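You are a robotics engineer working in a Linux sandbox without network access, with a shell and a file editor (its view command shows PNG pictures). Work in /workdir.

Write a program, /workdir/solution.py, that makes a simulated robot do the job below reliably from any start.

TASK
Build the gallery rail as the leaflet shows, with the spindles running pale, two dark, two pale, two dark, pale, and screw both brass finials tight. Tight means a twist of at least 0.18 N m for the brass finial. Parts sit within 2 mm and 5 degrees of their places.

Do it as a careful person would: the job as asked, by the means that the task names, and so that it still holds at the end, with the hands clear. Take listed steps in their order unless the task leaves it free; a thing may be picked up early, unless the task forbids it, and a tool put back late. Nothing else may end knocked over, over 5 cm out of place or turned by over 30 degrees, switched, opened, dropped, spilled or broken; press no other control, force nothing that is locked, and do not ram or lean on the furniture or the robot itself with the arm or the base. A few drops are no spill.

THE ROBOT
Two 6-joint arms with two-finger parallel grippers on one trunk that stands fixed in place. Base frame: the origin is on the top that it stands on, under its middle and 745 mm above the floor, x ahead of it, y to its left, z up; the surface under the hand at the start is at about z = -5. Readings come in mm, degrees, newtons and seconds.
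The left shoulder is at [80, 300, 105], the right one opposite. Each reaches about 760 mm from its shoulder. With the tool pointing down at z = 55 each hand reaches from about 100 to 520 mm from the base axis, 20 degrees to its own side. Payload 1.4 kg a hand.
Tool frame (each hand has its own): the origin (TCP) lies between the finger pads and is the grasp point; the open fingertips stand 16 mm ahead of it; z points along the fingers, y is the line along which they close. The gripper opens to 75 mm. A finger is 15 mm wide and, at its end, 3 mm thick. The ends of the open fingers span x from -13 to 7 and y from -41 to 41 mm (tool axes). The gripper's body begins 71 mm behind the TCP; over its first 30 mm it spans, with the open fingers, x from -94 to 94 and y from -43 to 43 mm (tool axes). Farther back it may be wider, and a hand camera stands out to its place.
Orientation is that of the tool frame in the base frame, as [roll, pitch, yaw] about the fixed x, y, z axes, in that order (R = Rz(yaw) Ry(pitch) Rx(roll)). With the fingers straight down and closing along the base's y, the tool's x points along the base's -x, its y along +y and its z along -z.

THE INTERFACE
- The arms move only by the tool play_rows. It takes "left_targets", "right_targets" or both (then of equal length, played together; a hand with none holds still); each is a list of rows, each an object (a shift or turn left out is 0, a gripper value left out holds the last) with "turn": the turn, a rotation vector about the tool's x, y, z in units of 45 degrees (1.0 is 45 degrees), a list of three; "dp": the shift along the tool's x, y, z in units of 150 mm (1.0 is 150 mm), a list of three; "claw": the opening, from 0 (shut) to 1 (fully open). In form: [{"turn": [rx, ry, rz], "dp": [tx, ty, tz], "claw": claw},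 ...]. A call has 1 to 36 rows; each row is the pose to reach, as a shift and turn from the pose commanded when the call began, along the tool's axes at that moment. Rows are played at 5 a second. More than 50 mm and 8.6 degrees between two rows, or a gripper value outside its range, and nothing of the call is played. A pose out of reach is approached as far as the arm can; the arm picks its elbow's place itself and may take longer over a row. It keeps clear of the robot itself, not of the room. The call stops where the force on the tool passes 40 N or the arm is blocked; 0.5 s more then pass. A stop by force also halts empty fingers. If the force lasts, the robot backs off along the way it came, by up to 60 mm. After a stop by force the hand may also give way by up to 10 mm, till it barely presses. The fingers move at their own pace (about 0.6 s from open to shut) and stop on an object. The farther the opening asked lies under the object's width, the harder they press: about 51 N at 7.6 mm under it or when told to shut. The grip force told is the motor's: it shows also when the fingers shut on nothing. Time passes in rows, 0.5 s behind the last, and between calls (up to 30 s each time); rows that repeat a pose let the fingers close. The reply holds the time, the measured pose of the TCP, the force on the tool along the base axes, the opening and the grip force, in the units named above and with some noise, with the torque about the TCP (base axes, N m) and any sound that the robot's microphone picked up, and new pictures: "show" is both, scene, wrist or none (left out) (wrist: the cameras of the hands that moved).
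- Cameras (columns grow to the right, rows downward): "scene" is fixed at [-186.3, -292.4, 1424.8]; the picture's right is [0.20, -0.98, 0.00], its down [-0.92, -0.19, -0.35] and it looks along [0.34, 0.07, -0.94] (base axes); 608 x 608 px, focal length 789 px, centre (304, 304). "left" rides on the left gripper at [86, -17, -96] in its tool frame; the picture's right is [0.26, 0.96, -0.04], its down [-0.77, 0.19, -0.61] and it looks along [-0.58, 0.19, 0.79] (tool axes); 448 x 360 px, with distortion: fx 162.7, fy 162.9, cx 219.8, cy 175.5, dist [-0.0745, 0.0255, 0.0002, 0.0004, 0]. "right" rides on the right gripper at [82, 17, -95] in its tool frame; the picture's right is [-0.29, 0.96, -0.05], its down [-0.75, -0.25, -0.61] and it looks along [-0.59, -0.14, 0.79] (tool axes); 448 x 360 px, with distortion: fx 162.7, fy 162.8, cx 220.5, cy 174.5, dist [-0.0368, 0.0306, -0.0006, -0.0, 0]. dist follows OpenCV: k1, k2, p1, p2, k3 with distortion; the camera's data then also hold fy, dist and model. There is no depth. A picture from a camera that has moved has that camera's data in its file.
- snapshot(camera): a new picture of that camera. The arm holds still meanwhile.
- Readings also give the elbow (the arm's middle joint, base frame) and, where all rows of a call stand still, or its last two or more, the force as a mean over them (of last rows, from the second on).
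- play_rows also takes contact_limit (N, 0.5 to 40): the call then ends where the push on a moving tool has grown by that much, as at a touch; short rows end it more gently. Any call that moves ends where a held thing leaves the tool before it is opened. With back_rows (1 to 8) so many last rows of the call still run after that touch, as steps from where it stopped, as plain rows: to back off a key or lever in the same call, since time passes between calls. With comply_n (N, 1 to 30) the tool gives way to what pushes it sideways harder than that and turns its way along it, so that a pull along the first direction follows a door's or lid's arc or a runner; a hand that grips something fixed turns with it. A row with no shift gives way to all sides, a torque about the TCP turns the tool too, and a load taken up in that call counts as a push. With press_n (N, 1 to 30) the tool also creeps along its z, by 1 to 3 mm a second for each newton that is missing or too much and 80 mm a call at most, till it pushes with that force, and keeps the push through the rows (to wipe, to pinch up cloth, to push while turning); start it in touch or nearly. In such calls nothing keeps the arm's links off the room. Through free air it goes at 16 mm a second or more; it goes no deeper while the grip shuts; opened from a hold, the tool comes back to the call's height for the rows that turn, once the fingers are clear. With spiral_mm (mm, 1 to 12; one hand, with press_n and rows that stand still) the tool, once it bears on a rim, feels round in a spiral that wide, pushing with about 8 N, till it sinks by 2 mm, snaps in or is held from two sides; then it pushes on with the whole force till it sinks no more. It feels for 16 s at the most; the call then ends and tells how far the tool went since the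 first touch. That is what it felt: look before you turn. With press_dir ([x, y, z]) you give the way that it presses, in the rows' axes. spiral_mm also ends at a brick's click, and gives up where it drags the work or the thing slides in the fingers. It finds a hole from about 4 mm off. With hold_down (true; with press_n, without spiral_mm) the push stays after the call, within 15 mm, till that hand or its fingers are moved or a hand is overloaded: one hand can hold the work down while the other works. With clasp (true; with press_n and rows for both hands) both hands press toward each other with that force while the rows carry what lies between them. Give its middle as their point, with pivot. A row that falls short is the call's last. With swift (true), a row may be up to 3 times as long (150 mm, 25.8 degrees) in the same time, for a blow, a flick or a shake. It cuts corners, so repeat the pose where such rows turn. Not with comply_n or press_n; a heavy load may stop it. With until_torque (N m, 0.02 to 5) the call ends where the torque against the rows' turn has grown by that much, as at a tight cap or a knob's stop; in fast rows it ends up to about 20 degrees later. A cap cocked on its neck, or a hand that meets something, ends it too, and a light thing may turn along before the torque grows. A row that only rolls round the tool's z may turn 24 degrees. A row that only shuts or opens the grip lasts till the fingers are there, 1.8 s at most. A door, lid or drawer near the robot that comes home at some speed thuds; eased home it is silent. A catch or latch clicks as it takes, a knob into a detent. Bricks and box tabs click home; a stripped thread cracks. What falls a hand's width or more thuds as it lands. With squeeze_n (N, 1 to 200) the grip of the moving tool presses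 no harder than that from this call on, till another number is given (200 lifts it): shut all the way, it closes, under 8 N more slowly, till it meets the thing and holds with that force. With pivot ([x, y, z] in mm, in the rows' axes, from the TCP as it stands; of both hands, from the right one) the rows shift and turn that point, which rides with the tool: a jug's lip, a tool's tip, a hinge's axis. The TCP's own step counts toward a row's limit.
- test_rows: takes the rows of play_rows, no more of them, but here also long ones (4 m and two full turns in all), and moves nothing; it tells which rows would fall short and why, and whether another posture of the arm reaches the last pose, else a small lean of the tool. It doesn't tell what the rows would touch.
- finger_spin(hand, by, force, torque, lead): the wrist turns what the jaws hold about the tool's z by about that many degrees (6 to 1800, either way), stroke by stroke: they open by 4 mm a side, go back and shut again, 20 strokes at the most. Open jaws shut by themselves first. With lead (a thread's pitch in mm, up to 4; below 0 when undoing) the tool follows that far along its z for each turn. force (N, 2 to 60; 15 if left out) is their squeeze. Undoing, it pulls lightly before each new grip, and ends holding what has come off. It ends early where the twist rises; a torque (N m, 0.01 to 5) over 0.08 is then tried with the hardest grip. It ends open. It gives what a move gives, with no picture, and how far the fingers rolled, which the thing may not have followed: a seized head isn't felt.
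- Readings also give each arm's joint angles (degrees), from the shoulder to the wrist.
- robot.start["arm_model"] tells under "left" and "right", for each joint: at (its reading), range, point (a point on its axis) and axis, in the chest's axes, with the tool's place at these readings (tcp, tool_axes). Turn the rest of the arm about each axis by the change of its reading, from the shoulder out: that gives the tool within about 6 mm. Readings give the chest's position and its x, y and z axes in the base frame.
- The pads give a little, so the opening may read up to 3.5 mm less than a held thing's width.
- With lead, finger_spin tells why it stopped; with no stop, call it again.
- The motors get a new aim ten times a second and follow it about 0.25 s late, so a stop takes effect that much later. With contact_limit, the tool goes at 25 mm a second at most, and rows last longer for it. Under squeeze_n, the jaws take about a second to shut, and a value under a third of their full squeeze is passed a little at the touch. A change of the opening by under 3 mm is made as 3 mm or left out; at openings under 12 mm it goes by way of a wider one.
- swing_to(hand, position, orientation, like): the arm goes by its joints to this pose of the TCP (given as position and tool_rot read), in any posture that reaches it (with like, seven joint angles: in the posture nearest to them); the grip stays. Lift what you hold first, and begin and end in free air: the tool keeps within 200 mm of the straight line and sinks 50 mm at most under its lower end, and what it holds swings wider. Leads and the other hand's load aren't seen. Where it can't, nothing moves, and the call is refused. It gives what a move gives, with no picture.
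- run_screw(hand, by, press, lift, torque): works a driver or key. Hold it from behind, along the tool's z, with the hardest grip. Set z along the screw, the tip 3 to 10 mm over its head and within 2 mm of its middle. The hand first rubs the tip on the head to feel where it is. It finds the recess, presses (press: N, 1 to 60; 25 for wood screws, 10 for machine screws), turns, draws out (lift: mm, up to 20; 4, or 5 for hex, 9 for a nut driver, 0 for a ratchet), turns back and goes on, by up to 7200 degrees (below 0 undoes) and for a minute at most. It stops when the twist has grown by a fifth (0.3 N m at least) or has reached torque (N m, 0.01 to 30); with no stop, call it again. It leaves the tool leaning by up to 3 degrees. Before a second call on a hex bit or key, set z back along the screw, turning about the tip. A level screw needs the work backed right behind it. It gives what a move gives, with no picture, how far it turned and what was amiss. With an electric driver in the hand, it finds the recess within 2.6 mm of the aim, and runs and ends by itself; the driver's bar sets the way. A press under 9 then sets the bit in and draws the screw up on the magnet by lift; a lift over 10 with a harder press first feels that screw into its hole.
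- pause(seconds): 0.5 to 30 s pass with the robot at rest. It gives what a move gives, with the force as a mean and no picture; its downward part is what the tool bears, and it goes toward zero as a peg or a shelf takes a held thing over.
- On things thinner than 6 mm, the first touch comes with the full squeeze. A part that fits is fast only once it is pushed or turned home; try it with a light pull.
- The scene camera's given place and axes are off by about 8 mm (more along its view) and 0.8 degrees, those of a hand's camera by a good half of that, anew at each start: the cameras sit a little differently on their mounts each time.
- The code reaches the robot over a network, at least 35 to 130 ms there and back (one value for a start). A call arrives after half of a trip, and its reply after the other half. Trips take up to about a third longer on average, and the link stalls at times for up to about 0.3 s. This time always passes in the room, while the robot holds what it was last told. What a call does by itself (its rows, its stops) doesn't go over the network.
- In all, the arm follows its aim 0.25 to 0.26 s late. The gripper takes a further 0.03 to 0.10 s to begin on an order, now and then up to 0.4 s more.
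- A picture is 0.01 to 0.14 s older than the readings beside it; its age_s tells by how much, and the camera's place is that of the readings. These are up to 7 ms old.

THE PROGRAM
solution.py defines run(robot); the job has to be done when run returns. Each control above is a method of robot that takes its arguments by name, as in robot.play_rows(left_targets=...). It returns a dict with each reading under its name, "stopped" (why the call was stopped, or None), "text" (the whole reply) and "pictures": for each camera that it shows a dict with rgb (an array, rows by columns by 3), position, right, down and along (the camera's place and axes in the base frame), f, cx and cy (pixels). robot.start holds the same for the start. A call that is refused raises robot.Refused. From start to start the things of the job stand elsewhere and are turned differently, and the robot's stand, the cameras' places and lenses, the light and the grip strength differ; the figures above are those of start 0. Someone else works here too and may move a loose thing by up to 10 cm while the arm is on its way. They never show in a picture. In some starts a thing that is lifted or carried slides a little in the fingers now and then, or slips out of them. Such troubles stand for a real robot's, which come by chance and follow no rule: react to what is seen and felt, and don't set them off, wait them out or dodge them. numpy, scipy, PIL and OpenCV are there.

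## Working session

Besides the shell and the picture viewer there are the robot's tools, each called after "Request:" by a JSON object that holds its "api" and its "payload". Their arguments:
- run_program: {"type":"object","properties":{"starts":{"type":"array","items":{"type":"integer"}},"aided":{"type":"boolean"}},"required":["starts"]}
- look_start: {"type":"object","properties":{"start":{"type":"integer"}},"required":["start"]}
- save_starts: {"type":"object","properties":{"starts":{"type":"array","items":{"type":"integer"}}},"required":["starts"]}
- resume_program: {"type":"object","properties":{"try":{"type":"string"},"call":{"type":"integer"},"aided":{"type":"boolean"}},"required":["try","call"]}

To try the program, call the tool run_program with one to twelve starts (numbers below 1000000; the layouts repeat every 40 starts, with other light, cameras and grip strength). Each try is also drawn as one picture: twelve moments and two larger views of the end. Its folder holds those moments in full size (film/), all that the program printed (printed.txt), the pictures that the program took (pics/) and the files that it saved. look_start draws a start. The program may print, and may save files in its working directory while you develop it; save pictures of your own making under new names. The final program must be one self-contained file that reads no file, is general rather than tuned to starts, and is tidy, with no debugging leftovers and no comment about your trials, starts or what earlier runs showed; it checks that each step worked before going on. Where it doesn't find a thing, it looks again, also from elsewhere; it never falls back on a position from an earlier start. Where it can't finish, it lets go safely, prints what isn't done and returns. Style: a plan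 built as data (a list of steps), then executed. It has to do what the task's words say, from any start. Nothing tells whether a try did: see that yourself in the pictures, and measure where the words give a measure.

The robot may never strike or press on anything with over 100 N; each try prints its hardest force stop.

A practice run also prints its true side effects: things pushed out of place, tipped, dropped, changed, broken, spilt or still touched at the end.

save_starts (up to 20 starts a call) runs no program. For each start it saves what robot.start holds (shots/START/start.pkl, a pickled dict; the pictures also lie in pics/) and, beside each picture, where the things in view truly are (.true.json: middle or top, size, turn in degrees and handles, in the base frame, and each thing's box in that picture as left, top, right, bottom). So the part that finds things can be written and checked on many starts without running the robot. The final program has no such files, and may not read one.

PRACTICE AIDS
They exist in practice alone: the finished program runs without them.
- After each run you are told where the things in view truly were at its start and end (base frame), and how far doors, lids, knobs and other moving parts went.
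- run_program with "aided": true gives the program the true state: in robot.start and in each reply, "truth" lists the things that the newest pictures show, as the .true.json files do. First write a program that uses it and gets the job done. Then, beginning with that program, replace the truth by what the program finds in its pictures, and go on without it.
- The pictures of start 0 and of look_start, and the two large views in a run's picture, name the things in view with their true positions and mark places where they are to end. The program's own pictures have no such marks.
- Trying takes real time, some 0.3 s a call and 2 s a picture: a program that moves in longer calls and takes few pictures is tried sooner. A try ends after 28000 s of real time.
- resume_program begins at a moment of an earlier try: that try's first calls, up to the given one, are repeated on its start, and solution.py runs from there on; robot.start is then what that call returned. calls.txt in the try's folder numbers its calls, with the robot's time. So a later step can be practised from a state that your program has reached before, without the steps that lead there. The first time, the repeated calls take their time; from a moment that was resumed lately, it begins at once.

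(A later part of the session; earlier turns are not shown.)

```bash
cd /workdir && ./sm 045 | cut -c1-160; cat src/a_head.py src/b_geometry.py src/c_kinematics.py
```

```text
== 045_start65 calls 617 pecks 16 routes 13: The gallery rail is built and both finials are tight.
== 045_start66 calls 582 pecks 13 routes 14: The gallery rail is built and both finials are tight.
== 045_start67 calls 604 pecks 15 routes 16: The gallery rail is built and both finials are tight.
151  there is no free way for the arm 343
151  there is no free way for the arm 343
151  there is no free way for the arm 343
== 045_start68 calls 605 pecks 15 routes 14: The gallery rail is built and both finials are tight.
== 045_start70 calls 105 pecks 1 routes 8: Not done: set the right post on its rod; stand a pale spindle in hole 
105  there is no free way for the arm 329
105  there is no free way for the arm 329
105  there is no free way for the arm 329
105  there is no free way for the arm 329
105  there is no free way for the arm 329
105  there is no free way for the arm 329
105  there is no free way for the arm 329
== 045_start73 calls 684 pecks 16 routes 15: The gallery rail is built and both finials are tight.
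"""Builds the gallery rail with two arms.

The clamped board is the reference for everything: each hand picture that shows it refines a
model of the arms' errors, and every part is found by fitting its known shape to pictures, both
where it lies and while it is held.  Lengths are in mm, angles in degrees, poses are 4 x 4.
"""
import itertools
from contextlib import contextmanager, suppress
from dataclasses import dataclass, replace
from functools import lru_cache, reduce
from typing import Callable

import cv2
import numpy as np
from scipy import ndimage
from scipy.linalg import block_diag
from scipy.spatial import ConvexHull
from scipy.spatial.distance import cdist
from scipy.spatial.transform import Rotation


# ----------------------------------------------------------------------------- geometry

X, Y, UP = np.eye(3)
RANDOM = np.random.default_rng(0)


def norm(v):
    return np.linalg.norm(v, axis=-1)


def unit(v):
    v = np.asarray(v, float)
    return v / np.maximum(norm(v), 1e-12)[..., None]


def rotation(vector):
    """Rotation matrices from rotation vectors in degrees."""
    vector = np.radians(np.asarray(vector, float))
    return Rotation.from_rotvec(vector.reshape(-1, 3)).as_matrix().reshape(vector.shape + (3,))


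def rotation_vector(matrix):
    matrix = np.asarray(matrix)[..., :3, :3]
    vector = Rotation.from_matrix(matrix.reshape(-1, 3, 3)).as_rotvec(degrees=True)
    return vector.reshape(matrix.shape[:-1])


def pose(axes=np.eye(3), origin=(0, 0, 0)):
    axes, origin = np.asarray(axes, float), np.asarray(origin, float)
    result = np.zeros(np.broadcast_shapes(axes.shape[:-2], origin.shape[:-1]) + (4, 4))
    result[..., :3, :3], result[..., :3, 3], result[..., 3, 3] = axes, origin, 1
    return result


def shift(vector):
    return pose(origin=vector)


def turn(axis, angle):
    return pose(rotation(np.asarray(angle, float)[..., None] * axis))


def inverse(frame):
    axes = np.swapaxes(frame[..., :3, :3], -1, -2)
    return pose(axes, -(axes @ frame[..., :3, 3:])[..., 0])


def place(frame, points):
    """Points (n x 3) of a frame, or of each of several, in the outer frame."""
    return np.asarray(points, float) @ np.swapaxes(frame[..., :3, :3], -1, -2) + frame[..., None, :3, 3]


def origin(frame):
    return frame[..., :3, 3]


def nudged(frame, step):
    """The frame after a small turn and shift (six numbers) along its own axes."""
    return frame @ pose(rotation(step[..., :3]), step[..., 3:])


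def difference(start, end):
    """The step that nudges one frame into another."""
    between = inverse(start) @ end
    return np.concatenate([rotation_vector(between), origin(between)], -1)


def blend(start, end, fractions):
    """Poses on the straight way between two poses."""
    fractions = np.asarray(fractions, float)[:, None]
    step = difference(start, end)
    return nudged(start, fractions * step)


def flat(spots):
    """Level poses from x, y, z and heading."""
    spots = np.asarray(spots, float)
    return pose(rotation(spots[..., 3:] * UP), spots[..., :3])


def heading(frame):
    return np.degrees(np.arctan2(frame[..., 1, 0], frame[..., 0, 0]))


def angle_between(a, b):
    return np.degrees(np.arccos(np.clip((unit(a) * unit(b)).sum(-1), -1, 1)))


def grid(*axes):
    return np.array(list(itertools.product(*axes)), float)


@dataclass
class Box:
    frame: np.ndarray
    half: np.ndarray

    def moved(self, frame):
        return Box(frame @ self.frame, self.half)

    def corners(self):
        return place(self.frame, grid((-1, 1), (-1, 1), (-1, 1)) * self.half)

    def along_edges(self, count):
        """Points strewn along the twelve edges, from the middle and along the box's own axes."""
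        steps = (np.arange(count)[:, None] + 0.5) * (0.8192, 0.6710, 0.5497, 0.4142) % 1
        free = np.searchsorted(np.cumsum(self.half ** 0.7) / (self.half ** 0.7).sum(), steps[:, 3])
        return self.half * np.where(np.eye(3)[free], 2 * steps[:, :3] - 1, np.sign(steps[:, :3] - 0.5))

    def distance(self, points):
        beyond = np.abs((points - origin(self.frame)) @ self.frame[:3, :3]) - self.half
        return norm(np.maximum(beyond, 0)) + np.minimum(beyond.max(-1), 0)

    def entry(self, eye, rays, margin=0.0):
        """At what multiple of each ray from the eye the box begins; infinite where it is missed."""
        eye = (eye - origin(self.frame)) @ self.frame[:3, :3]
        rays = rays @ self.frame[:3, :3] + 1e-9
        middle, spread = -eye / rays, (self.half + margin) / np.abs(rays)
        first = reduce(np.maximum, np.moveaxis(middle - spread, -1, 0))
        last = reduce(np.minimum, np.moveaxis(middle + spread, -1, 0))
        return np.where((first < last) & (last > 0), first, np.inf)


def box(low, high):
    low, high = np.array(low, float), np.array(high, float)
    return Box(shift((low + high) / 2), (high - low) / 2)


def ball_row(start, end, radius, count):
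    """Balls (x, y, z, radius) in a row."""
    return np.column_stack([np.linspace(start, end, count), np.full(count, radius)])


def move_balls(frame, balls):
    centres = place(frame, balls[:, :3])
    return np.concatenate([centres, np.broadcast_to(balls[:, 3:], centres.shape[:-1] + (1,))], -1)


def best_of(score, samples, count):
    """The samples that score highest; they are scored in batches, to spare memory."""
    scores = np.concatenate([score(batch) for batch in np.array_split(samples, len(samples) // 1000 + 1)])
    return samples[np.argsort(-scores)[:count]]


def climb(score, samples, spread, rounds=7, kept=30):
    """The best sample and its score, after breeding ever closer variations of the good ones."""
    for number in range(rounds):
        best = best_of(score, samples, kept)
        noise = RANDOM.normal(size=(12,) + best.shape) * spread * 0.7 ** number
        samples = np.vstack([best, *(best + noise)])
    scores = score(samples)
    return samples[scores.argmax()], scores.max()

# ----------------------------------------------------------------------------- the robot's shape

SIDES = {"left": 1, "right": -1}
JOINT_LOW = np.array([-148.0, -88, 2, -88, 2, -118])
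JOINT_HIGH = np.array([173.0, 118, 175, 88, 178, 118])
SHOULDER_OUT, UPPER_ARM, WRIST = 20.0, 264.0, 74.05
FOREARM = np.array([-60.0, 0, 245])
HAND = np.array([44.0, 0, 166.3])
FULL_OPENING = 75.0
TOOL_DOWN = pose(np.diag([-1.0, 1, -1]))


def shoulder(side):
    return np.array([60.0, 300 * side, 105])


def joint_axes(side):
    return np.array([-side * UP, Y, Y, Y, -side * X, -side * UP])


def link_frames(side, joints):
    """The frames of the six links, the last with its origin at the TCP."""
    angles = np.asarray(joints, float) - [0, 0, 0, 0, 90, 0]
    offsets = np.array([shoulder(side), SHOULDER_OUT * X, UPPER_ARM * UP, FOREARM, WRIST * UP, 0 * X])
    steps = pose(rotation(angles[..., None] * joint_axes(side)), offsets)
    frames = list(itertools.accumulate(np.moveaxis(steps, -3, 0), np.matmul))
    return frames[:5] + [frames[5] @ shift(HAND)]


def tool_pose(side, joints):
    return link_frames(side, joints)[5]


def joints_for(side, tool):
    """Joint angles for tool poses, whatever the joints' ranges; NaN beyond the arm's length."""
    wrist = origin(tool @ shift(-HAND)) - shoulder(side)
    swing = np.degrees(np.arctan2(wrist[..., 1], wrist[..., 0]))
    axes = turn(UP, -swing) @ tool
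    yaw = np.degrees(np.arcsin(np.clip(-axes[..., 1, 2], -1, 1)))
    pitch = np.arctan2(axes[..., 0, 2], axes[..., 2, 2]) % (2 * np.pi)
    rest = turn(X, -yaw) @ turn(Y, -np.degrees(pitch)) @ axes
    roll = np.degrees(np.arctan2(rest[..., 1, 0], rest[..., 0, 0]))
    out = norm(wrist[..., :2]) - SHOULDER_OUT - WRIST * np.sin(pitch)
    up = wrist[..., 2] - WRIST * np.cos(pitch)
    length, crank = norm(FOREARM), np.arctan2(-FOREARM[0], FOREARM[2])
    cosine = (out ** 2 + up ** 2 - UPPER_ARM ** 2 - length ** 2) / (2 * UPPER_ARM * length)
    bend = np.where(np.abs(cosine) <= 1, np.arccos(np.clip(cosine, -1, 1)), np.nan)
    lean = np.arctan2(out, up) - np.arctan2(length * np.sin(bend), UPPER_ARM + length * np.cos(bend))
    pitches = np.degrees([lean, bend + crank, pitch - lean - bend - crank])
    return np.stack([-side * swing, *pitches, 90 - side * yaw, -side * roll], -1)


def gravity_torques(side, joints):
    """Roughly what the arm's weight asks of its second to fifth joint, in N m."""
    frames, axes = link_frames(side, joints), joint_axes(side)
    masses = ((1, 1.5, (0, 0, 132)), (2, 1.0, (-50, 0, 120)), (3, 0.6, (-20, 0, 40)), (5, 0.9, (-44, 0, -110)))
    torques = np.zeros(np.shape(joints)[:-1] + (4,))
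    for link, mass, centre in masses:
        middle = origin(frames[link]) + frames[link][..., :3, :3] @ centre
        for joint in range(1, min(link, 4) + 1):
            lever, axis = middle - origin(frames[joint]), frames[joint][..., :3, :3] @ axes[joint]
            torques[..., joint - 1] += 9.81e-3 * mass * (lever[..., 0] * axis[..., 1] - lever[..., 1] * axis[..., 0])
    return torques


# A finger by its cross sections along the tool's z: z, the x of its back edge, its thickness.
FINGER_FRONT = 7.0
FINGER_SECTIONS = ((16, -3, 3), (8, -10, 4), (1, -16, 5), (-7, -25, 7), (-16, -34, 9), (-26, -46, 13),
                   (-38, -68, 17), (-48, -94, 21), (-70, -94, 22))
PALM = box((-94, -45, -200), (9, 45, -62))


def finger_balls():
    rows = []
    for z, back, thickness in FINGER_SECTIONS[:-2] + ((-57, -94, 22),):
        radius = max(thickness / 2, 2.0)
        y, z = thickness / 2, min(z, 16 - radius)
        count = min(int((FINGER_FRONT - back) / radius / 1.8) + 1, 5)
        rows.append(ball_row((back + radius, y, z), (FINGER_FRONT - radius, y, z), radius, count))
    return np.vstack(rows)


FINGER_BALLS = finger_balls()
PALM_BALLS = np.vstack([ball_row((-83, y, -85), (-4, y, -85), 15, 4) for y in (-32, 0, 32)]
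                       + [ball_row((-44, 0, -108), (-44, 0, -166), 36, 3), [(-83, 0, -98, 18)]])
LINK_BALLS = (np.vstack([ball_row((0, 0, -80), (0, 0, -40), 42, 2), [(15, 0, 0, 50)]]),
              np.vstack([ball_row((0, 0, 55), (0, 0, 215), 40, 5), [(0, 0, UPPER_ARM, 55)]]),
              np.vstack([ball_row((-60, 0, 70), (-60, 0, 200), 40, 4), [(-45, 0, 20, 55)]]),
              np.array([(0, 0, 0, 47), (-45, 0, 25, 38), (-52, 0, WRIST, 40)]))
TRUNK_BALLS = np.vstack([[(0, 0, 10, 58), (0, 0, 60, 42)], ball_row((-15, 0, 100), (-150, 0, 620), 30, 14),
                         ball_row((-150, 0, 650), (-130, 0, 740), 30, 3),
                         ball_row((-80, -35, 780), (-80, 35, 780), 75, 2)])
FOOT_PLATES = [box((24, 300 * side - 100, -12), (96, 300 * side + 100, 5)) for side in SIDES.values()]


def hand_balls(side, opening):
    """Balls that cover the fingers, the palm and the camera, in the tool frame."""
    finger = FINGER_BALLS + (0, opening / 2, 0, 0)
    camera = [ball_row((5, -3 * side, -120), (65, -14 * side, -113), 10, 4), [(92, -18 * side, -108, 20)]]
    return np.vstack([finger, finger * (1, -1, 1, 1), PALM_BALLS] + camera)


def hand_outlines(opening):
    """Corner points of convex pieces that make up the fingers and the palm, in the tool frame."""
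    sections = [grid((back, FINGER_FRONT), (opening / 2, opening / 2 + thickness), (z,))
                for z, back, thickness in FINGER_SECTIONS]
    pieces = [np.vstack(pair) for pair in zip(sections, sections[1:])]
    return pieces + [piece * (1, -1, 1) for piece in pieces] + [PALM.corners()]


def arm_balls(side, stand, joints, carried):
    """Balls that cover the links, followed by those given in the tool frame."""
    frames = stand @ np.array(link_frames(side, joints))
    parts = [move_balls(frame, balls) for frame, balls in zip(frames, LINK_BALLS)]
    return np.concatenate(parts + [move_balls(frames[5], carried)], -2)
```

```bash
cd /workdir && cat src/g_paths.py src/j_routes.py
```

```text
# ----------------------------------------------------------------------------- finding ways

SWEEP = np.array([6.0, 6, 6, 3.5, 3, 2.5])      # about how far a degree of each joint moves the hand
JOINT_RESERVE = np.array([3.0, 3, 22, 3, 12, 3])
ROBOT_GAP, TRAVEL_GAP = 35.0, 18.0


class Trouble(Exception):
    """A step cannot go on as planned."""


def joint_room(joints):
    """How many degrees the joints have left before one of them is into its reserve."""
    return np.minimum(joints - JOINT_LOW - JOINT_RESERVE, JOINT_HIGH - np.minimum(JOINT_RESERVE, 12) - joints).min(-1)


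def in_range(joints, reserve=0.0):
    return joint_room(joints) >= reserve


def effort(start, end):
    return norm((end - start) * SWEEP)


def stretch(start, end, spacing=10.0):
    return np.linspace(start, end, int(effort(start, end) / spacing) + 2)


@dataclass
class Room:
    """What one arm has to keep clear of."""
    side: int
    stand: np.ndarray           # the frame in which its joints are reckoned
    carried: np.ndarray         # balls that cover the hand and its load, in the tool frame
    boxes: list
    robot: np.ndarray           # balls that cover the rest of the robot
    floor: float                # how low it may come beyond its own foot

    def clearance(self, joints):
        """The smallest gap at each of these postures; a gap to the robot counts for less."""
        balls = arm_balls(self.side, self.stand, joints, self.carried)
        trunk, links = len(LINK_BALLS[0]), sum(map(len, LINK_BALLS))
        own, balls = balls[:, :trunk + len(LINK_BALLS[1])], balls[:, trunk:]
        centres, radii = balls[..., :3], balls[..., 3]
        gaps = centres[..., 2] - radii - np.where(np.arange(radii.shape[1]) < 2, TABLE, self.floor)
        for part in self.boxes:
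            near = centres[..., 2] - radii < part.corners()[:, 2].max() + 2 * TRAVEL_GAP
            gaps[near] = np.minimum(gaps[near], part.distance(centres[near]) - radii[near])
        bulky = balls[:, radii[0] > 8]
        others = (cdist(bulky[..., :3].reshape(-1, 3), self.robot[:, :3]) - self.robot[:, 3]).min(1)
        others = (others.reshape(len(balls), -1) - bulky[..., 3]).min(1)
        hand = balls[:, links - trunk:][:, self.carried[:, 3] > 8]
        itself = (norm(hand[:, :, None, :3] - own[:, None, :, :3]) - hand[:, :, None, 3] - own[:, None, :, 3]).min((1, 2))
        return np.minimum(gaps.min(1), np.minimum(others, itself) - ROBOT_GAP + TRAVEL_GAP)

    def way(self, start, goal):
        """Postures that lead from one to the other through free air; it may be tight near both ends."""
        ends = np.array([start, goal])
        tight = self.clearance(ends) - 1

        def free_part(one, other):
            path = stretch(one, other)
            needed = np.minimum((tight + 0.12 * effort(ends, path[:, None])).min(1), TRAVEL_GAP)
            return path[:np.append(self.clearance(path) < needed, True).argmax()], len(path)

        def free(one, other):
            path, length = free_part(one, other)
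            return len(path) == length

        def grow(tree, target):
            branch = min(tree, key=lambda branch: effort(branch[-1], target))
            path, length = free_part(branch[-1], target)
            if len(path) > 2 or len(path) == length:
                tree.append(branch + [path[-1 if len(path) == length else -2]])
            return len(path) == length

        trees = [[start]], [[goal]]
        for number in range(400):
            one, other = trees[number % 2], trees[1 - number % 2]
            if number:
                target = start + RANDOM.random() * (goal - start) + RANDOM.normal(size=6) * min(8 + number / 2, 45)
                grow(one, np.clip(target, JOINT_LOW + JOINT_RESERVE, JOINT_HIGH - np.minimum(JOINT_RESERVE, 12)))
            if grow(other, one[-1][-1]):
                return shortened(trees[0][-1] + trees[1][-1][::-1][1:], free)
        raise Trouble("there is no free way for the arm")


def shortened(corners, free):
    for _ in range(25 * (len(corners) > 2)):
        first, last = np.sort(RANDOM.integers(len(corners) - 1, size=2))
        one, other = (corners[index] + RANDOM.random() * (corners[index + 1] - corners[index]) for index in (first, last))
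        if first < last and free(one, other):
            corners = corners[:first + 1] + [one, other] + corners[last + 1:]
    return np.vstack([stretch(one, other, 5.0) for one, other in zip(corners, corners[1:])])

# ----------------------------------------------------------------------------- choosing grips

STAND_OFF, FINGER_PLAY = 50.0, 11.0
REGRIP, AWKWARD = 8.0, 18.0                         # costs: of taking a thing anew, and of a hold that hardly works
VARIATION = np.array([12, 12, 14, 2.5, 3, 1])       # how far a hold may be varied where nothing else will do


def hold(spot, lean, short=0.0, skew=(0, 0, 0)):
    """The tool's frame in a thing's; a negative lean brings the camera toward its foot, for a good view."""
    return shift(spot) @ pose(rotation(skew)) @ TOOL_DOWN @ turn(Y, lean) @ shift(-short * UP)


def leaning_cost(lean):
    return abs(lean + 15) / (10 if lean > 0 else 20)


class Handling:
    """The holds for a kind of thing, with their costs; rough ones only serve to fetch it nearer."""

    def __init__(self, width, exact, rough, tips=((0, 0, 0),)):
        self.width, self.tips = width, np.array(tips)
        self.holds, self.costs = map(np.array, zip(*exact, *rough))
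        self.rough = np.arange(len(self.holds)) >= len(exact)


BARREL, MAKESHIFT = 22 * UP, 8
HANDLING = {
    SPINDLE: Handling(12.5, [(hold(66 * UP, lean), leaning_cost(lean)) for lean in (-45, -30, -15, 0, 12)]
                      + [(hold(66 * UP, lean, 11), 6) for lean in (-62, 48)],
                      [(hold(36 * UP, lean, 12), 2) for lean in (-130, -110, -90, 50, 70, 90)]),
    POST: Handling(23.5, [(hold(58 * UP, lean, 3), leaning_cost(lean)) for lean in (-60, -45, -30, -15, 0, 15, 30)]
                   + [(hold(60 * UP, lean, 8), 5) for lean in (-62, 48)]
                   + [(hold(38 * UP, lean), MAKESHIFT) for lean in range(-32, 20, 8)]
                   + [(hold(64 * UP, lean, 11), MAKESHIFT) for lean in range(-64, -48, 2)],
                   [(hold(42 * UP, lean, 8), 2) for lean in (-130, -110, -90, 50, 70, 90)]
                   + [(hold(30 * UP, 118, 8), 4)]
                   + [(hold(55 * UP, lean, 0, skew * UP), MAKESHIFT) for lean in (-60, -40) for skew in (-20, 20)]),
    RAIL: Handling(25.4, [(hold((along, 0, 19), lean), abs(along) / 5 + abs(lean) / 10)
                          for along in (0, -25, 25) for lean in (-25, -12, 0, 12)],
                   [(hold((0, 0, 8), 0, 13, skew * X), MAKESHIFT + abs(skew) / 2) for skew in (-14, -7, 7, 14)]
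                   + [(inverse(stance) @ hold((along, 0, 19), lean), 2 * AWKWARD) for stance in FALLEN[RAIL].stances
                      for along in (-20, 20) for lean in (-25, 0)], RODS),
    FINIAL: Handling(25.0, [(hold(BARREL, lean, 8), 1 if lean < -30 else 0) for lean in (-74, -62, -20, 0, 20, 47, 58)],
                     [(hold(BARREL, lean, 8), 0) for lean in (-133, -110, -90, 72, 90, 110)]
                     + [(hold(BARREL, lean + side, 12, skew * X), MAKESHIFT + abs(skew) / 5)
                        for side in (-90, 90) for lean in range(-48, 49, 12) for skew in range(-90, 90, 15)]),
}


@dataclass
class Site:
    """Where a thing rests, and at which heights above that it has to find its way into or onto something."""
    frame: np.ndarray
    mouths: tuple = ()

    @property
    def rise(self):
        return max([SPINDLE_TENON, *self.mouths]) + 13


SEATS = {
    SPINDLE: [Site(shift(hole - SPINDLE_TENON * UP), (SPINDLE_TENON,)) for hole in HOLES],
    POST: [Site(shift(rod - POST_TENON * UP), (ROD_TOP + POST_TENON, POST_TENON)) for rod in RODS],
    RAIL: [Site(shift(POST_HEIGHT * UP), (ROD_TOP - POST_HEIGHT, TOP_TENON))],
    FINIAL: [Site(shift(rod + (ROD_TOP - LEAD_IN) * UP), (LEAD_IN,)) for rod in RODS],
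}


def over(thing, seat):
    offset = origin(thing.frame) - origin(seat.frame)
    return norm(offset[:2]) < 6 and offset[2] > -10 and thing.frame[2, 2] > 0.95


def site_of(thing):
    """Where a thing is now; over one of its seats, it has to rise past that seat's mouths."""
    for seat in SEATS[thing.shape]:
        if over(thing, seat):
            return Site(thing.frame, (seat.mouths[0] + origin(seat.frame)[2] - origin(thing.frame)[2],))
    return Site(thing.frame)


def occupant(bench, shape, seat):
    """The thing that is in a seat or stuck on its way into it."""
    return next((thing for thing in bench.all_of(shape) if over(thing, seat)), None)


def span(shape, holds):
    """How wide the thing is between the fingers in each of these holds."""
    return np.where(np.abs(holds[..., 2, 1]) > 0.6, shape.size[2], HANDLING[shape].width)


def squared(shape, grip):
    """A hold as it is once the pads lie flat on the faces of a square part."""
    closing = grip[:3, 1]
    face = np.sign(closing) * (np.abs(closing) == np.abs(closing).max()) if shape in (POST, RAIL) else closing
    return pose(rotation(np.degrees(np.cross(closing, face))) @ grip[:3, :3], origin(grip))


def strain(postures):
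    """A cost for postures with joints near their ends."""
    room = np.minimum(postures - JOINT_LOW - JOINT_RESERVE, JOINT_HIGH - postures)
    return (np.maximum(1 - room / (15, 15, 25, 12, 25, 25), 0) ** 2).sum(-1) * 3


def approach(arm, tools, rise):
    """The postures at these tool poses, on the way to them, and after lifting."""
    return arm.posture(np.array([tools, tools @ shift(-STAND_OFF / 2 * UP), tools @ shift(-STAND_OFF * UP), shift(rise * UP) @ tools]))


def access(arm, thing, site, holds, leeway=0):
    """What it costs the arm to take or put the thing there, for each of its twins and each hold."""
    tools = site.frame @ thing.shape.twins[:, None] @ holds
    postures = approach(arm, tools, site.rise)
    reached = in_range(postures[0], 1 - leeway) & in_range(postures, -1.5 - leeway / 2).all(0) & (tools[..., 2, 2] < -0.25)
    costs, widths = np.full(reached.shape, np.inf), span(thing.shape, holds)
    for width in set(widths):
        room, good = arm.room(width + FINGER_PLAY, without=[thing]), reached & (widths == width)
        hands = move_balls(tools[good], room.carried)
        good[good] = (hands[..., 2] - hands[..., 3]).min(-1) > TABLE - leeway
        if good.any():
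            gaps = room.clearance(arm.true(postures[:, good].reshape(-1, 6))).reshape(len(postures), -1)
            tightness = 4 / np.maximum(gaps, 1).min(0) + 10 / np.maximum(gaps[2:], 1).min(0)
            costs[good] = np.where(gaps.min(0) > -leeway, tightness + strain(postures[:, good]).max(0), np.inf)
    return costs + np.abs(postures[0, ..., 5]) / 200


def options(bench, thing, site, chosen=True, leeway=0):
    """The least cost of each of the chosen holds for each arm."""
    handling = HANDLING[thing.shape]
    costs = np.full((len(bench.arms), len(handling.holds)), np.inf)
    chosen = chosen & ~(handling.rough & bool(site.mouths))
    costs[:, chosen] = [access(arm, thing, site, handling.holds[chosen], leeway).min(0) for arm in bench.arms]
    return costs + handling.costs / 2


def improvise(arm, thing):
    """How much room there is at best for a variation of one of the holds, and that hold."""
    holds = (thing.shape.twins[:, None] @ HANDLING[thing.shape].holds).reshape(-1, 4, 4)
    holds = holds[(thing.frame @ holds)[:, 2, 2] < -0.25]
    widths, rise = span(thing.shape, holds), max([0, *site_of(thing).mouths]) + 10
    rooms = {width: arm.room(width + FINGER_PLAY, without=[thing]) for width in set(widths)}

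    def varied(samples):
        return nudged(holds[samples[..., 0].astype(int)], np.clip(samples[..., 1:], -1, 1) * VARIATION)

    def score(samples):
        tools = thing.frame @ varied(samples)
        postures = approach(arm, tools, rise)
        steepness = np.minimum(-0.3 - tools[:, 2, 2], 0.55 - np.abs(tools[:, 2, 1]))
        spare = np.minimum(2 * joint_room(postures).min(0) + 3, 30 * steepness)
        for width, room in rooms.items():
            if (chosen := (spare > -25) & (widths[samples[:, 0].astype(int)] == width)).any():
                gaps = room.clearance(arm.true(postures[:, chosen].reshape(-1, 6))).reshape(len(postures), -1)
                spare[chosen] = np.maximum(np.minimum(spare[chosen], gaps.min(0)), -25)
        return np.minimum(spare, 6 + spare / 10) - norm(samples[:, 1:]) ** 2 / 2

    starts = RANDOM.permutation(max(len(holds), 1000))[:2500] % len(holds)
    spread = np.append(0, np.full(6, 0.5))
    sample, spare = climb(score, RANDOM.normal(size=(len(starts), 7)) * spread + np.outer(starts, spread == 0), spread)
    return spare, varied(sample)


def table_sites(bench, thing, stances, count):
    """Free places on the table, within easy reach, where the thing can be put down."""
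    spots = on_table(bench, strewn(bench, 150 * count))
    base = place(bench.calibration.board(), spots[:, :3])
    reach = np.minimum(*(norm((base - shoulder(side))[:, :2]) for side in SIDES.values()))
    spots = spots[(reach > 130) & (reach < 430) & (base[:, 0] > 140) & (np.abs(base[:, 1]) < 520)]
    frames = flat(spots) @ np.array([stances[number % len(stances)] for number in range(len(spots))])
    points = place(frames, thing.shape.balls[:, :3])
    boxes = [part for each in bench.but(thing) for part in each.boxes()] + [part.moved(bench.base()) for part in FOOT_PLATES]
    gaps = np.min([part.distance(points).min(-1) for part in boxes], 0)
    inside = place(bench.calibration.board(), points)[..., 0].min(-1) > 110
    return [Site(frame) for frame in frames[inside & (gaps > (35 if thing.shape is RAIL else 60))][:count]]


def detours(bench, thing, here, there):
    """First legs to places from which another grip takes the thing on, with the cost of the whole way."""
    sites = table_sites(bench, thing, thing.shape.stances[:2 if thing.shape is POST else 1], 90)
    if thing.shape is SPINDLE:
        sites += [seat for seat in SEATS[SPINDLE] if not occupant(bench, SPINDLE, seat)]
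    chosen = HANDLING[thing.shape].costs < MAKESHIFT
    for costs in (here.min(0), there.min(0)):
        chosen |= costs < np.sort(costs)[4]
    middles = [options(bench, thing, site, chosen) for site in sites]
    onward = [(middle + there).min() for middle in middles]
    for site, middle, rest in zip(sites, middles, onward):
        longer = [(middle + other).min() + further + REGRIP for other, further in zip(middles, onward)]
        yield (here + middle).min() + REGRIP + min(rest, *longer), here + middle, site


def route(bench, thing, here, goal, direct=True):
    """The first leg of the cheapest way to bring a thing to a site: arm, hold and where that leg ends."""
    here, there = here + thing.wear, options(bench, thing, goal)
    if not np.isfinite(there).any():
        there = options(bench, thing, goal, leeway=3)
    legs = [((here + there).min() if direct else np.inf, here + there, goal)]
    if legs[0][0] > REGRIP + 6:
        legs += detours(bench, thing, here, there)
    total, choices, site = min(legs, key=lambda leg: leg[0])
    if not np.isfinite(total):
        raise Trouble(f"no arm can bring the {thing.shape.name} to its place")
    arm, index = np.unravel_index(choices.argmin(), choices.shape)
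    thing.wear = thing.wear + (2 * thing.wear + 3) * (choices == choices.min())
    trace("route", thing.shape.name, total, bench.arms[arm].name, index, "direct" if site is goal else origin(site.frame))  # dev
    return bench.arms[arm], HANDLING[thing.shape].holds[index], site
```

```bash
cd /workdir && cat src/l_skills.py src/o_plan.py
```

```text
# ----------------------------------------------------------------------------- taking and putting

PECKS = np.vstack([np.zeros((4, 3)), 1.4 * circle(4), 2.4 * circle(8)[1::2]])
SWIVELS = np.diff(np.vstack([np.zeros((3, 3)), 7 * circle(4), 0 * X, 13 * circle(4), 0 * X]), axis=0)


def best_tool(arm, thing, site, grip):
    """The tool pose that suits the arm best among those for this hold."""
    costs = np.min([access(arm, thing, site, grip[None], leeway)[:, 0] + 3 * leeway for leeway in (0, 2, 4)], 0)
    if not np.isfinite(costs.min()):
        raise Trouble(f"the {arm.name} hand cannot get there with the {thing.shape.name}")
    tools = site.frame @ thing.shape.twins @ grip
    return tools[(costs + effort(arm.joints, arm.posture(tools)) / 600).argmin()]


def widest_opening(arm, thing, tool):
    """How far the fingers may open around the thing without touching its neighbours."""
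    postures = arm.true(arm.posture(tool @ shift(np.linspace(0, -STAND_OFF, 5)[:, None] * UP)))
    openings = span(thing.shape, inverse(thing.frame) @ tool) + np.array([24, 19, 15, FINGER_PLAY])
    gaps = [arm.room(opening, without=[thing]).clearance(postures).min() for opening in openings]
    return openings[np.argmax(np.minimum(gaps, 6) + 4 * np.minimum(gaps, 0) + openings / 5)]


def back_off(arm, opening, distance=STAND_OFF):
    arm.relax()
    arm.held = None
    arm.fingers(opening)
    arm.line(arm.tool() @ shift(-distance * UP), 0.3, partly=True)


def take(arm, thing, grip, exact):
    """Grips a thing with this hold and lifts it clear."""
    bench, site, name = arm.bench, site_of(thing), thing.shape.name
    tool = best_tool(arm, thing, site, grip)
    opening, grip, views = widest_opening(arm, thing, tool), inverse(thing.frame) @ tool, []
    arm.travel(arm.posture(tool @ shift(-STAND_OFF * UP)), opening)
    thing.doubtful = True
    for distance in (22, 0):
        views.append(arm.look())
        if not (thing.stray or sight_resting(bench, views, thing)):
            arm.line(tool @ shift(-STAND_OFF * UP), partly=True)
            raise Trouble(f"the {name} does not show where it was")
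        tool, views[-1].slack = thing.frame @ grip, 2.0
        arm.line(tool @ shift(-distance * UP), 0.25, contact_limit=10)
    if arm.short_of(tool) < 12:
        arm.settle(tool, 1.0, 2)
    if arm.short_of(tool) > 6:
        back_off(arm, opening)
        raise Trouble(f"the hand met something on its way to the {name}")
    arm.fingers(0)
    trace("gripped", arm.opening, difference(tool, arm.tool()), true_place(bench, thing.shape, thing.frame))  # dev
    excess = arm.opening - span(thing.shape, grip)
    if arm.opening < thing.shape.size.min() / 2 or excess > 10 or exact and not -4 < excess < 3:
        back_off(arm, opening)
        raise Trouble(f"the fingers did not close squarely on the {name}")
    arm.grip = arm.first_grip = slid(arm.tool(), tool) @ inverse(squared(thing.shape, grip))
    arm.held = thing
    bench.things.remove(thing)
    arm.line(shift(site.rise * UP) @ arm.tool(), 0.25, partly=True)


def above(arm, seat):
    return height(arm.held.shape, arm.load_frame(), seat)


def beside(arm, seat):
    """How far the worse end of the held thing is to the side of its place in a seat."""
    tips = HANDLING[arm.held.shape].tips
    return norm((place(arm.load_frame(), tips) - place(seat, tips))[:, :2]).max()


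def aim(arm, frame, tries=4):
    """Brings the held thing to a pose, by eye."""
    for _ in range(tries):
        arm.line(frame @ inverse(arm.grip), 0.25)
        sight_held(arm)
        trace("aim", beside(arm, frame), rotation_vector(arm.load_frame() @ inverse(frame)))  # dev
        if beside(arm, frame) < (0.9 if arm.held.shape is RAIL else 0.7):
            return


def size_up(arm, seat, site, watched):
    """Holds the thing over its seat and sees how it sits in the fingers, if need be with the other hand's help."""
    arm.line(shift(site.rise * UP) @ seat @ inverse(arm.grip), 0.25)
    if watched or not sight_held(arm, afresh=True):
        watch(arm, seat, site.mouths[0])
        if not sight_held(arm, afresh=True):
            raise Trouble(f"the {arm.held.shape.name} does not show in the fingers as it should")
    posture = arm.posture(seat @ inverse(arm.grip))
    if not in_range(posture, -6) or arm.room().clearance(arm.true(posture[None])) < -6:
        raise Trouble(f"the {arm.held.shape.name} has slid too far in the fingers")


def swivel(arm, angles):
    """Takes the held finial to be turned along and across the pads; pictures do not show that well."""
    pivot = shift(place(arm.first_grip, [BARREL])[0])
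    tilt = pose(rotation(angles[0] * Y + angles[1] * np.cross(Y, arm.first_grip[:3, 2])))
    arm.grip = arm.first_grip = pivot @ tilt @ inverse(pivot) @ arm.first_grip


def start_thread(arm, seat):
    """Turns a finial a little on its rod and pulls at it lightly, so that it only stays down if the thread has caught."""
    arm.line(shift(-5 * UP) @ seat @ turn(UP, -18) @ inverse(seat) @ arm.tool(), 0.3, partly=True)
    arm.relax()
    arm.line(shift(28 * UP) @ arm.tool(), 0.15, partly=True, contact_limit=20)


def enter(arm, seat, site):
    """Gets the held thing started in its hole or on its rod, by pecking at the spot."""
    shape, mouth = arm.held.shape, site.mouths[0]
    for number, offset in enumerate(PECKS * (0.3 if shape is FINIAL else 1)):
        if shape is FINIAL:
            swivel(arm, SWIVELS[number])
        size_up(arm, seat, site, number in {SPINDLE: (2, 5, 9), FINIAL: (0, 1, 6, 11)}.get(shape, (0, 2, 5, 9)))
        aim(arm, shift(offset + (mouth + HOVER) * UP) @ seat, 6 if shape is RAIL else 4)
        arm.sink(above(arm, seat) - mouth + min(16, 2.2 * mouth), 9)
        if shape is FINIAL:
            start_thread(arm, seat)
        shows = sight_held(arm)
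        trace("PECK", number, above(arm, seat) - mouth, arm.reading("contact_force"))  # dev
        depth = -2 if shape is FINIAL else min(8, mouth / 2)
        if shows and beside(arm, seat) < 5 and above(arm, seat) < mouth - depth:
            return
        arm.relax()
    raise Trouble(f"the {shape.name} does not find its way in")


def press_home(arm, seat):
    """Takes a thing that has entered down to its seat, stirring it if it catches, and harder if it has stuck before."""
    if above(arm, seat) > 40:
        arm.line(shift(24 * UP) @ seat @ inverse(arm.grip), 0.1, contact_limit=12)
        aim(arm, shift(22 * UP) @ seat, 3)
    for force, stir in ((12, 0), (12, 3), (26, 4))[:2 + arm.held.misfits]:
        arm.sink(above(arm, seat) + 1.3 * force - 4, force, stir)
        shows = sight_held(arm)
        trace("PRESS", force, above(arm, seat), arm.reading("contact_force"))  # dev
        if above(arm, seat) < HOME or not shows:
            return
        arm.relax()


def put(arm, site):
    """Carries the held thing to a site, lets go of it there, and looks whether it stays."""
    bench, thing = arm.bench, arm.held
    seat = best_tool(arm, thing, site, inverse(arm.grip)) @ arm.grip
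    arm.travel(arm.posture(shift(site.rise * UP) @ seat @ inverse(arm.grip)))
    if site.mouths:
        enter(arm, seat, site)
        if thing.shape is not FINIAL:
            press_home(arm, seat)
    else:
        arm.line(shift(8 * UP) @ seat @ inverse(arm.grip), 0.25)
        arm.sink(above(arm, seat) + 6, 9)
    thing.frame = arm.load_frame()
    bench.things.append(thing)
    back_off(arm, arm.opening + FINGER_PLAY + 2)
    if site.mouths:
        stays = sight_seated(bench, pictures_of_work(arm), thing, seat) and thing.frame is seat
    else:
        stays = sight_resting(bench, [arm.look()], thing)
    if not stays:
        thing.misfits += 1
        raise Trouble(f"the {thing.shape.name} does not show where it was put")
    thing.doubtful = False


def carry(arm, thing, grip, site):
    take(arm, thing, grip, exact=bool(site.mouths))
    put(arm, site)


def free_up(bench, thing):
    """Moves a thing that lies too awkwardly for the usual holds to a free place, with an improvised one."""
    if thing.stray or (options(bench, thing, site_of(thing)) + thing.wear).min() > AWKWARD:
        spare, grip, arm = max((improvise(arm, thing) + (arm,) for arm in bench.arms), key=lambda each: each[0])
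        trace("improvised", thing.shape.name, arm.name, spare)  # dev
        if spare > -3:
            take(arm, thing, grip, exact=False)
            set_down(hand_over(arm) if thing.shape is RAIL and grip[2, 2] > -0.5 else arm)


def bring(bench, thing, goal):
    """Takes a thing to a site, by way of other places where one grip does not do."""
    free_up(bench, thing)
    for _ in range(4):
        arm, grip, site = route(bench, thing, options(bench, thing, site_of(thing)), goal)
        carry(arm, thing, grip, site)
        if site is goal:
            return
    raise Trouble(f"the {thing.shape.name} gets no nearer to its place")

# ----------------------------------------------------------------------------- the plan

PATTERN = ("pale", "dark", "dark", "pale", "pale", "dark", "dark", "pale")
ATTEMPTS = 7


def lay_finials_ready(bench):
    """Moves finials out from where the finished rail would bar the way to them."""
    for finial in bench.all_of(FINIAL):
        free_up(bench, finial)
        now = options(bench, finial, site_of(finial))
        with bench.imagined(added=[Thing(GALLERY, AS_IS)]):
            if options(bench, finial, site_of(finial)).min() <= now.min() + 3:
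                continue
            arm, grip, site = route(bench, finial, now, SEATS[FINIAL][0], direct=False)
        carry(arm, finial, grip, site)


def fit_part(bench, shape, seat, label=""):
    """Sees to it that a part of this kind sits in the seat."""
    part = occupant(bench, shape, seat)
    if part and part.label != label:
        bring(bench, part, next(site for site in block_sites(bench) if not occupant(bench, shape, site)))
    elif part:
        if height(shape, part.frame, seat.frame) > 1:
            bring(bench, part, seat)
        return
    fitted = [occupant(bench, shape, each) for each in SEATS[shape]]
    spare = [thing for thing in bench.all_of(shape) if thing.label == label
             and (thing not in fitted or shape is SPINDLE and PATTERN[fitted.index(thing)] != label)]
    there = options(bench, spare[0], seat)
    others = [options(bench, spare[0], each) for each, thing in zip(SEATS[shape], fitted) if each is not seat and not thing
              and shape is not SPINDLE]

    def cost(thing):
        here = options(bench, thing, site_of(thing)) + thing.wear
        ways = [min((here + goal).min(), here.min() + goal.min() + REGRIP, 99) for goal in [there] + others]
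        return ways[0] - 0.9 * sum(ways[1:])

    bring(bench, min(spare, key=cost), seat)


def check_row(bench, steps):
    """Looks at posts and spindles together, and does over what is not as it should be."""
    for step in steps:
        step.action(bench, *step.arguments)
    views = tell_colours(bench)
    for thing in bench.all_of(SPINDLE):
        seat = thing.frame
        thing.doubtful = not (sight_seated(bench, views, thing, seat) and thing.frame is seat)
    recover(bench)
    for step in steps:
        step.action(bench, *step.arguments)


def clear_hands(bench):
    for arm in sorted(bench.arms, key=lambda arm: arm.watched is None):
        arm.park()


@dataclass
class Step:
    text: str
    action: Callable
    arguments: tuple = ()


def make_plan():
    ends = ("left", "right")
    row = [Step(f"set the {end} post on its rod", fit_part, (POST, seat)) for end, seat in zip(ends, SEATS[POST])]
    row += [Step(f"stand a {colour} spindle in hole {number + 1}", fit_part, (SPINDLE, SEATS[SPINDLE][number], colour))
            for number, colour in enumerate(PATTERN)]
    return [Step("find the board", survey_board),
            Step("find the parts", survey_parts),
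            Step("tell the pale spindles from the dark ones", tell_colours),
            Step("lay the finials within reach", lay_finials_ready),
            *row,
            Step("check the row", check_row, (row,)),
            Step("lay the top rail on", fit_part, (RAIL, SEATS[RAIL][0])),
            *(Step(f"put the {end} finial on its rod", fit_part, (FINIAL, seat)) for end, seat in zip(ends, SEATS[FINIAL])),
            *(Step(f"screw the {end} finial tight", tighten, (seat,)) for end, seat in zip(ends, SEATS[FINIAL])),
            Step("take the hands clear", clear_hands)]


def succeeds(bench, step):
    for _ in range(ATTEMPTS):
        try:
            recover(bench)
            step.action(bench, *step.arguments)
            save_state(bench, step.text)  # dev
            return True
        except Trouble as trouble:
            print(f"Trying to {step.text}: {trouble}.")
            save_state(bench, f"TROUBLE {trouble}")  # dev
    return False


def give_up(bench):
    """Lets go of everything as gently as it can."""
    for arm in bench.arms:
        with suppress(Trouble):
            if arm.held:
                set_down(arm)
        with suppress(Trouble):
            if arm.held:
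                arm.sink(origin(arm.tool())[2] - TABLE, 9)
                back_off(arm, arm.opening + FINGER_PLAY)
    with suppress(Trouble):
        clear_hands(bench)


def execute(bench, plan):
    for number, step in enumerate(plan):
        bench.step = step.text  # dev
        if not succeeds(bench, step):
            give_up(bench)
            print("Not done: " + "; ".join(step.text for step in plan[number:]) + ".")
            return
    print("The gallery rail is built and both finials are tight.")


def run(robot):
    execute(Bench(robot), make_plan())
```

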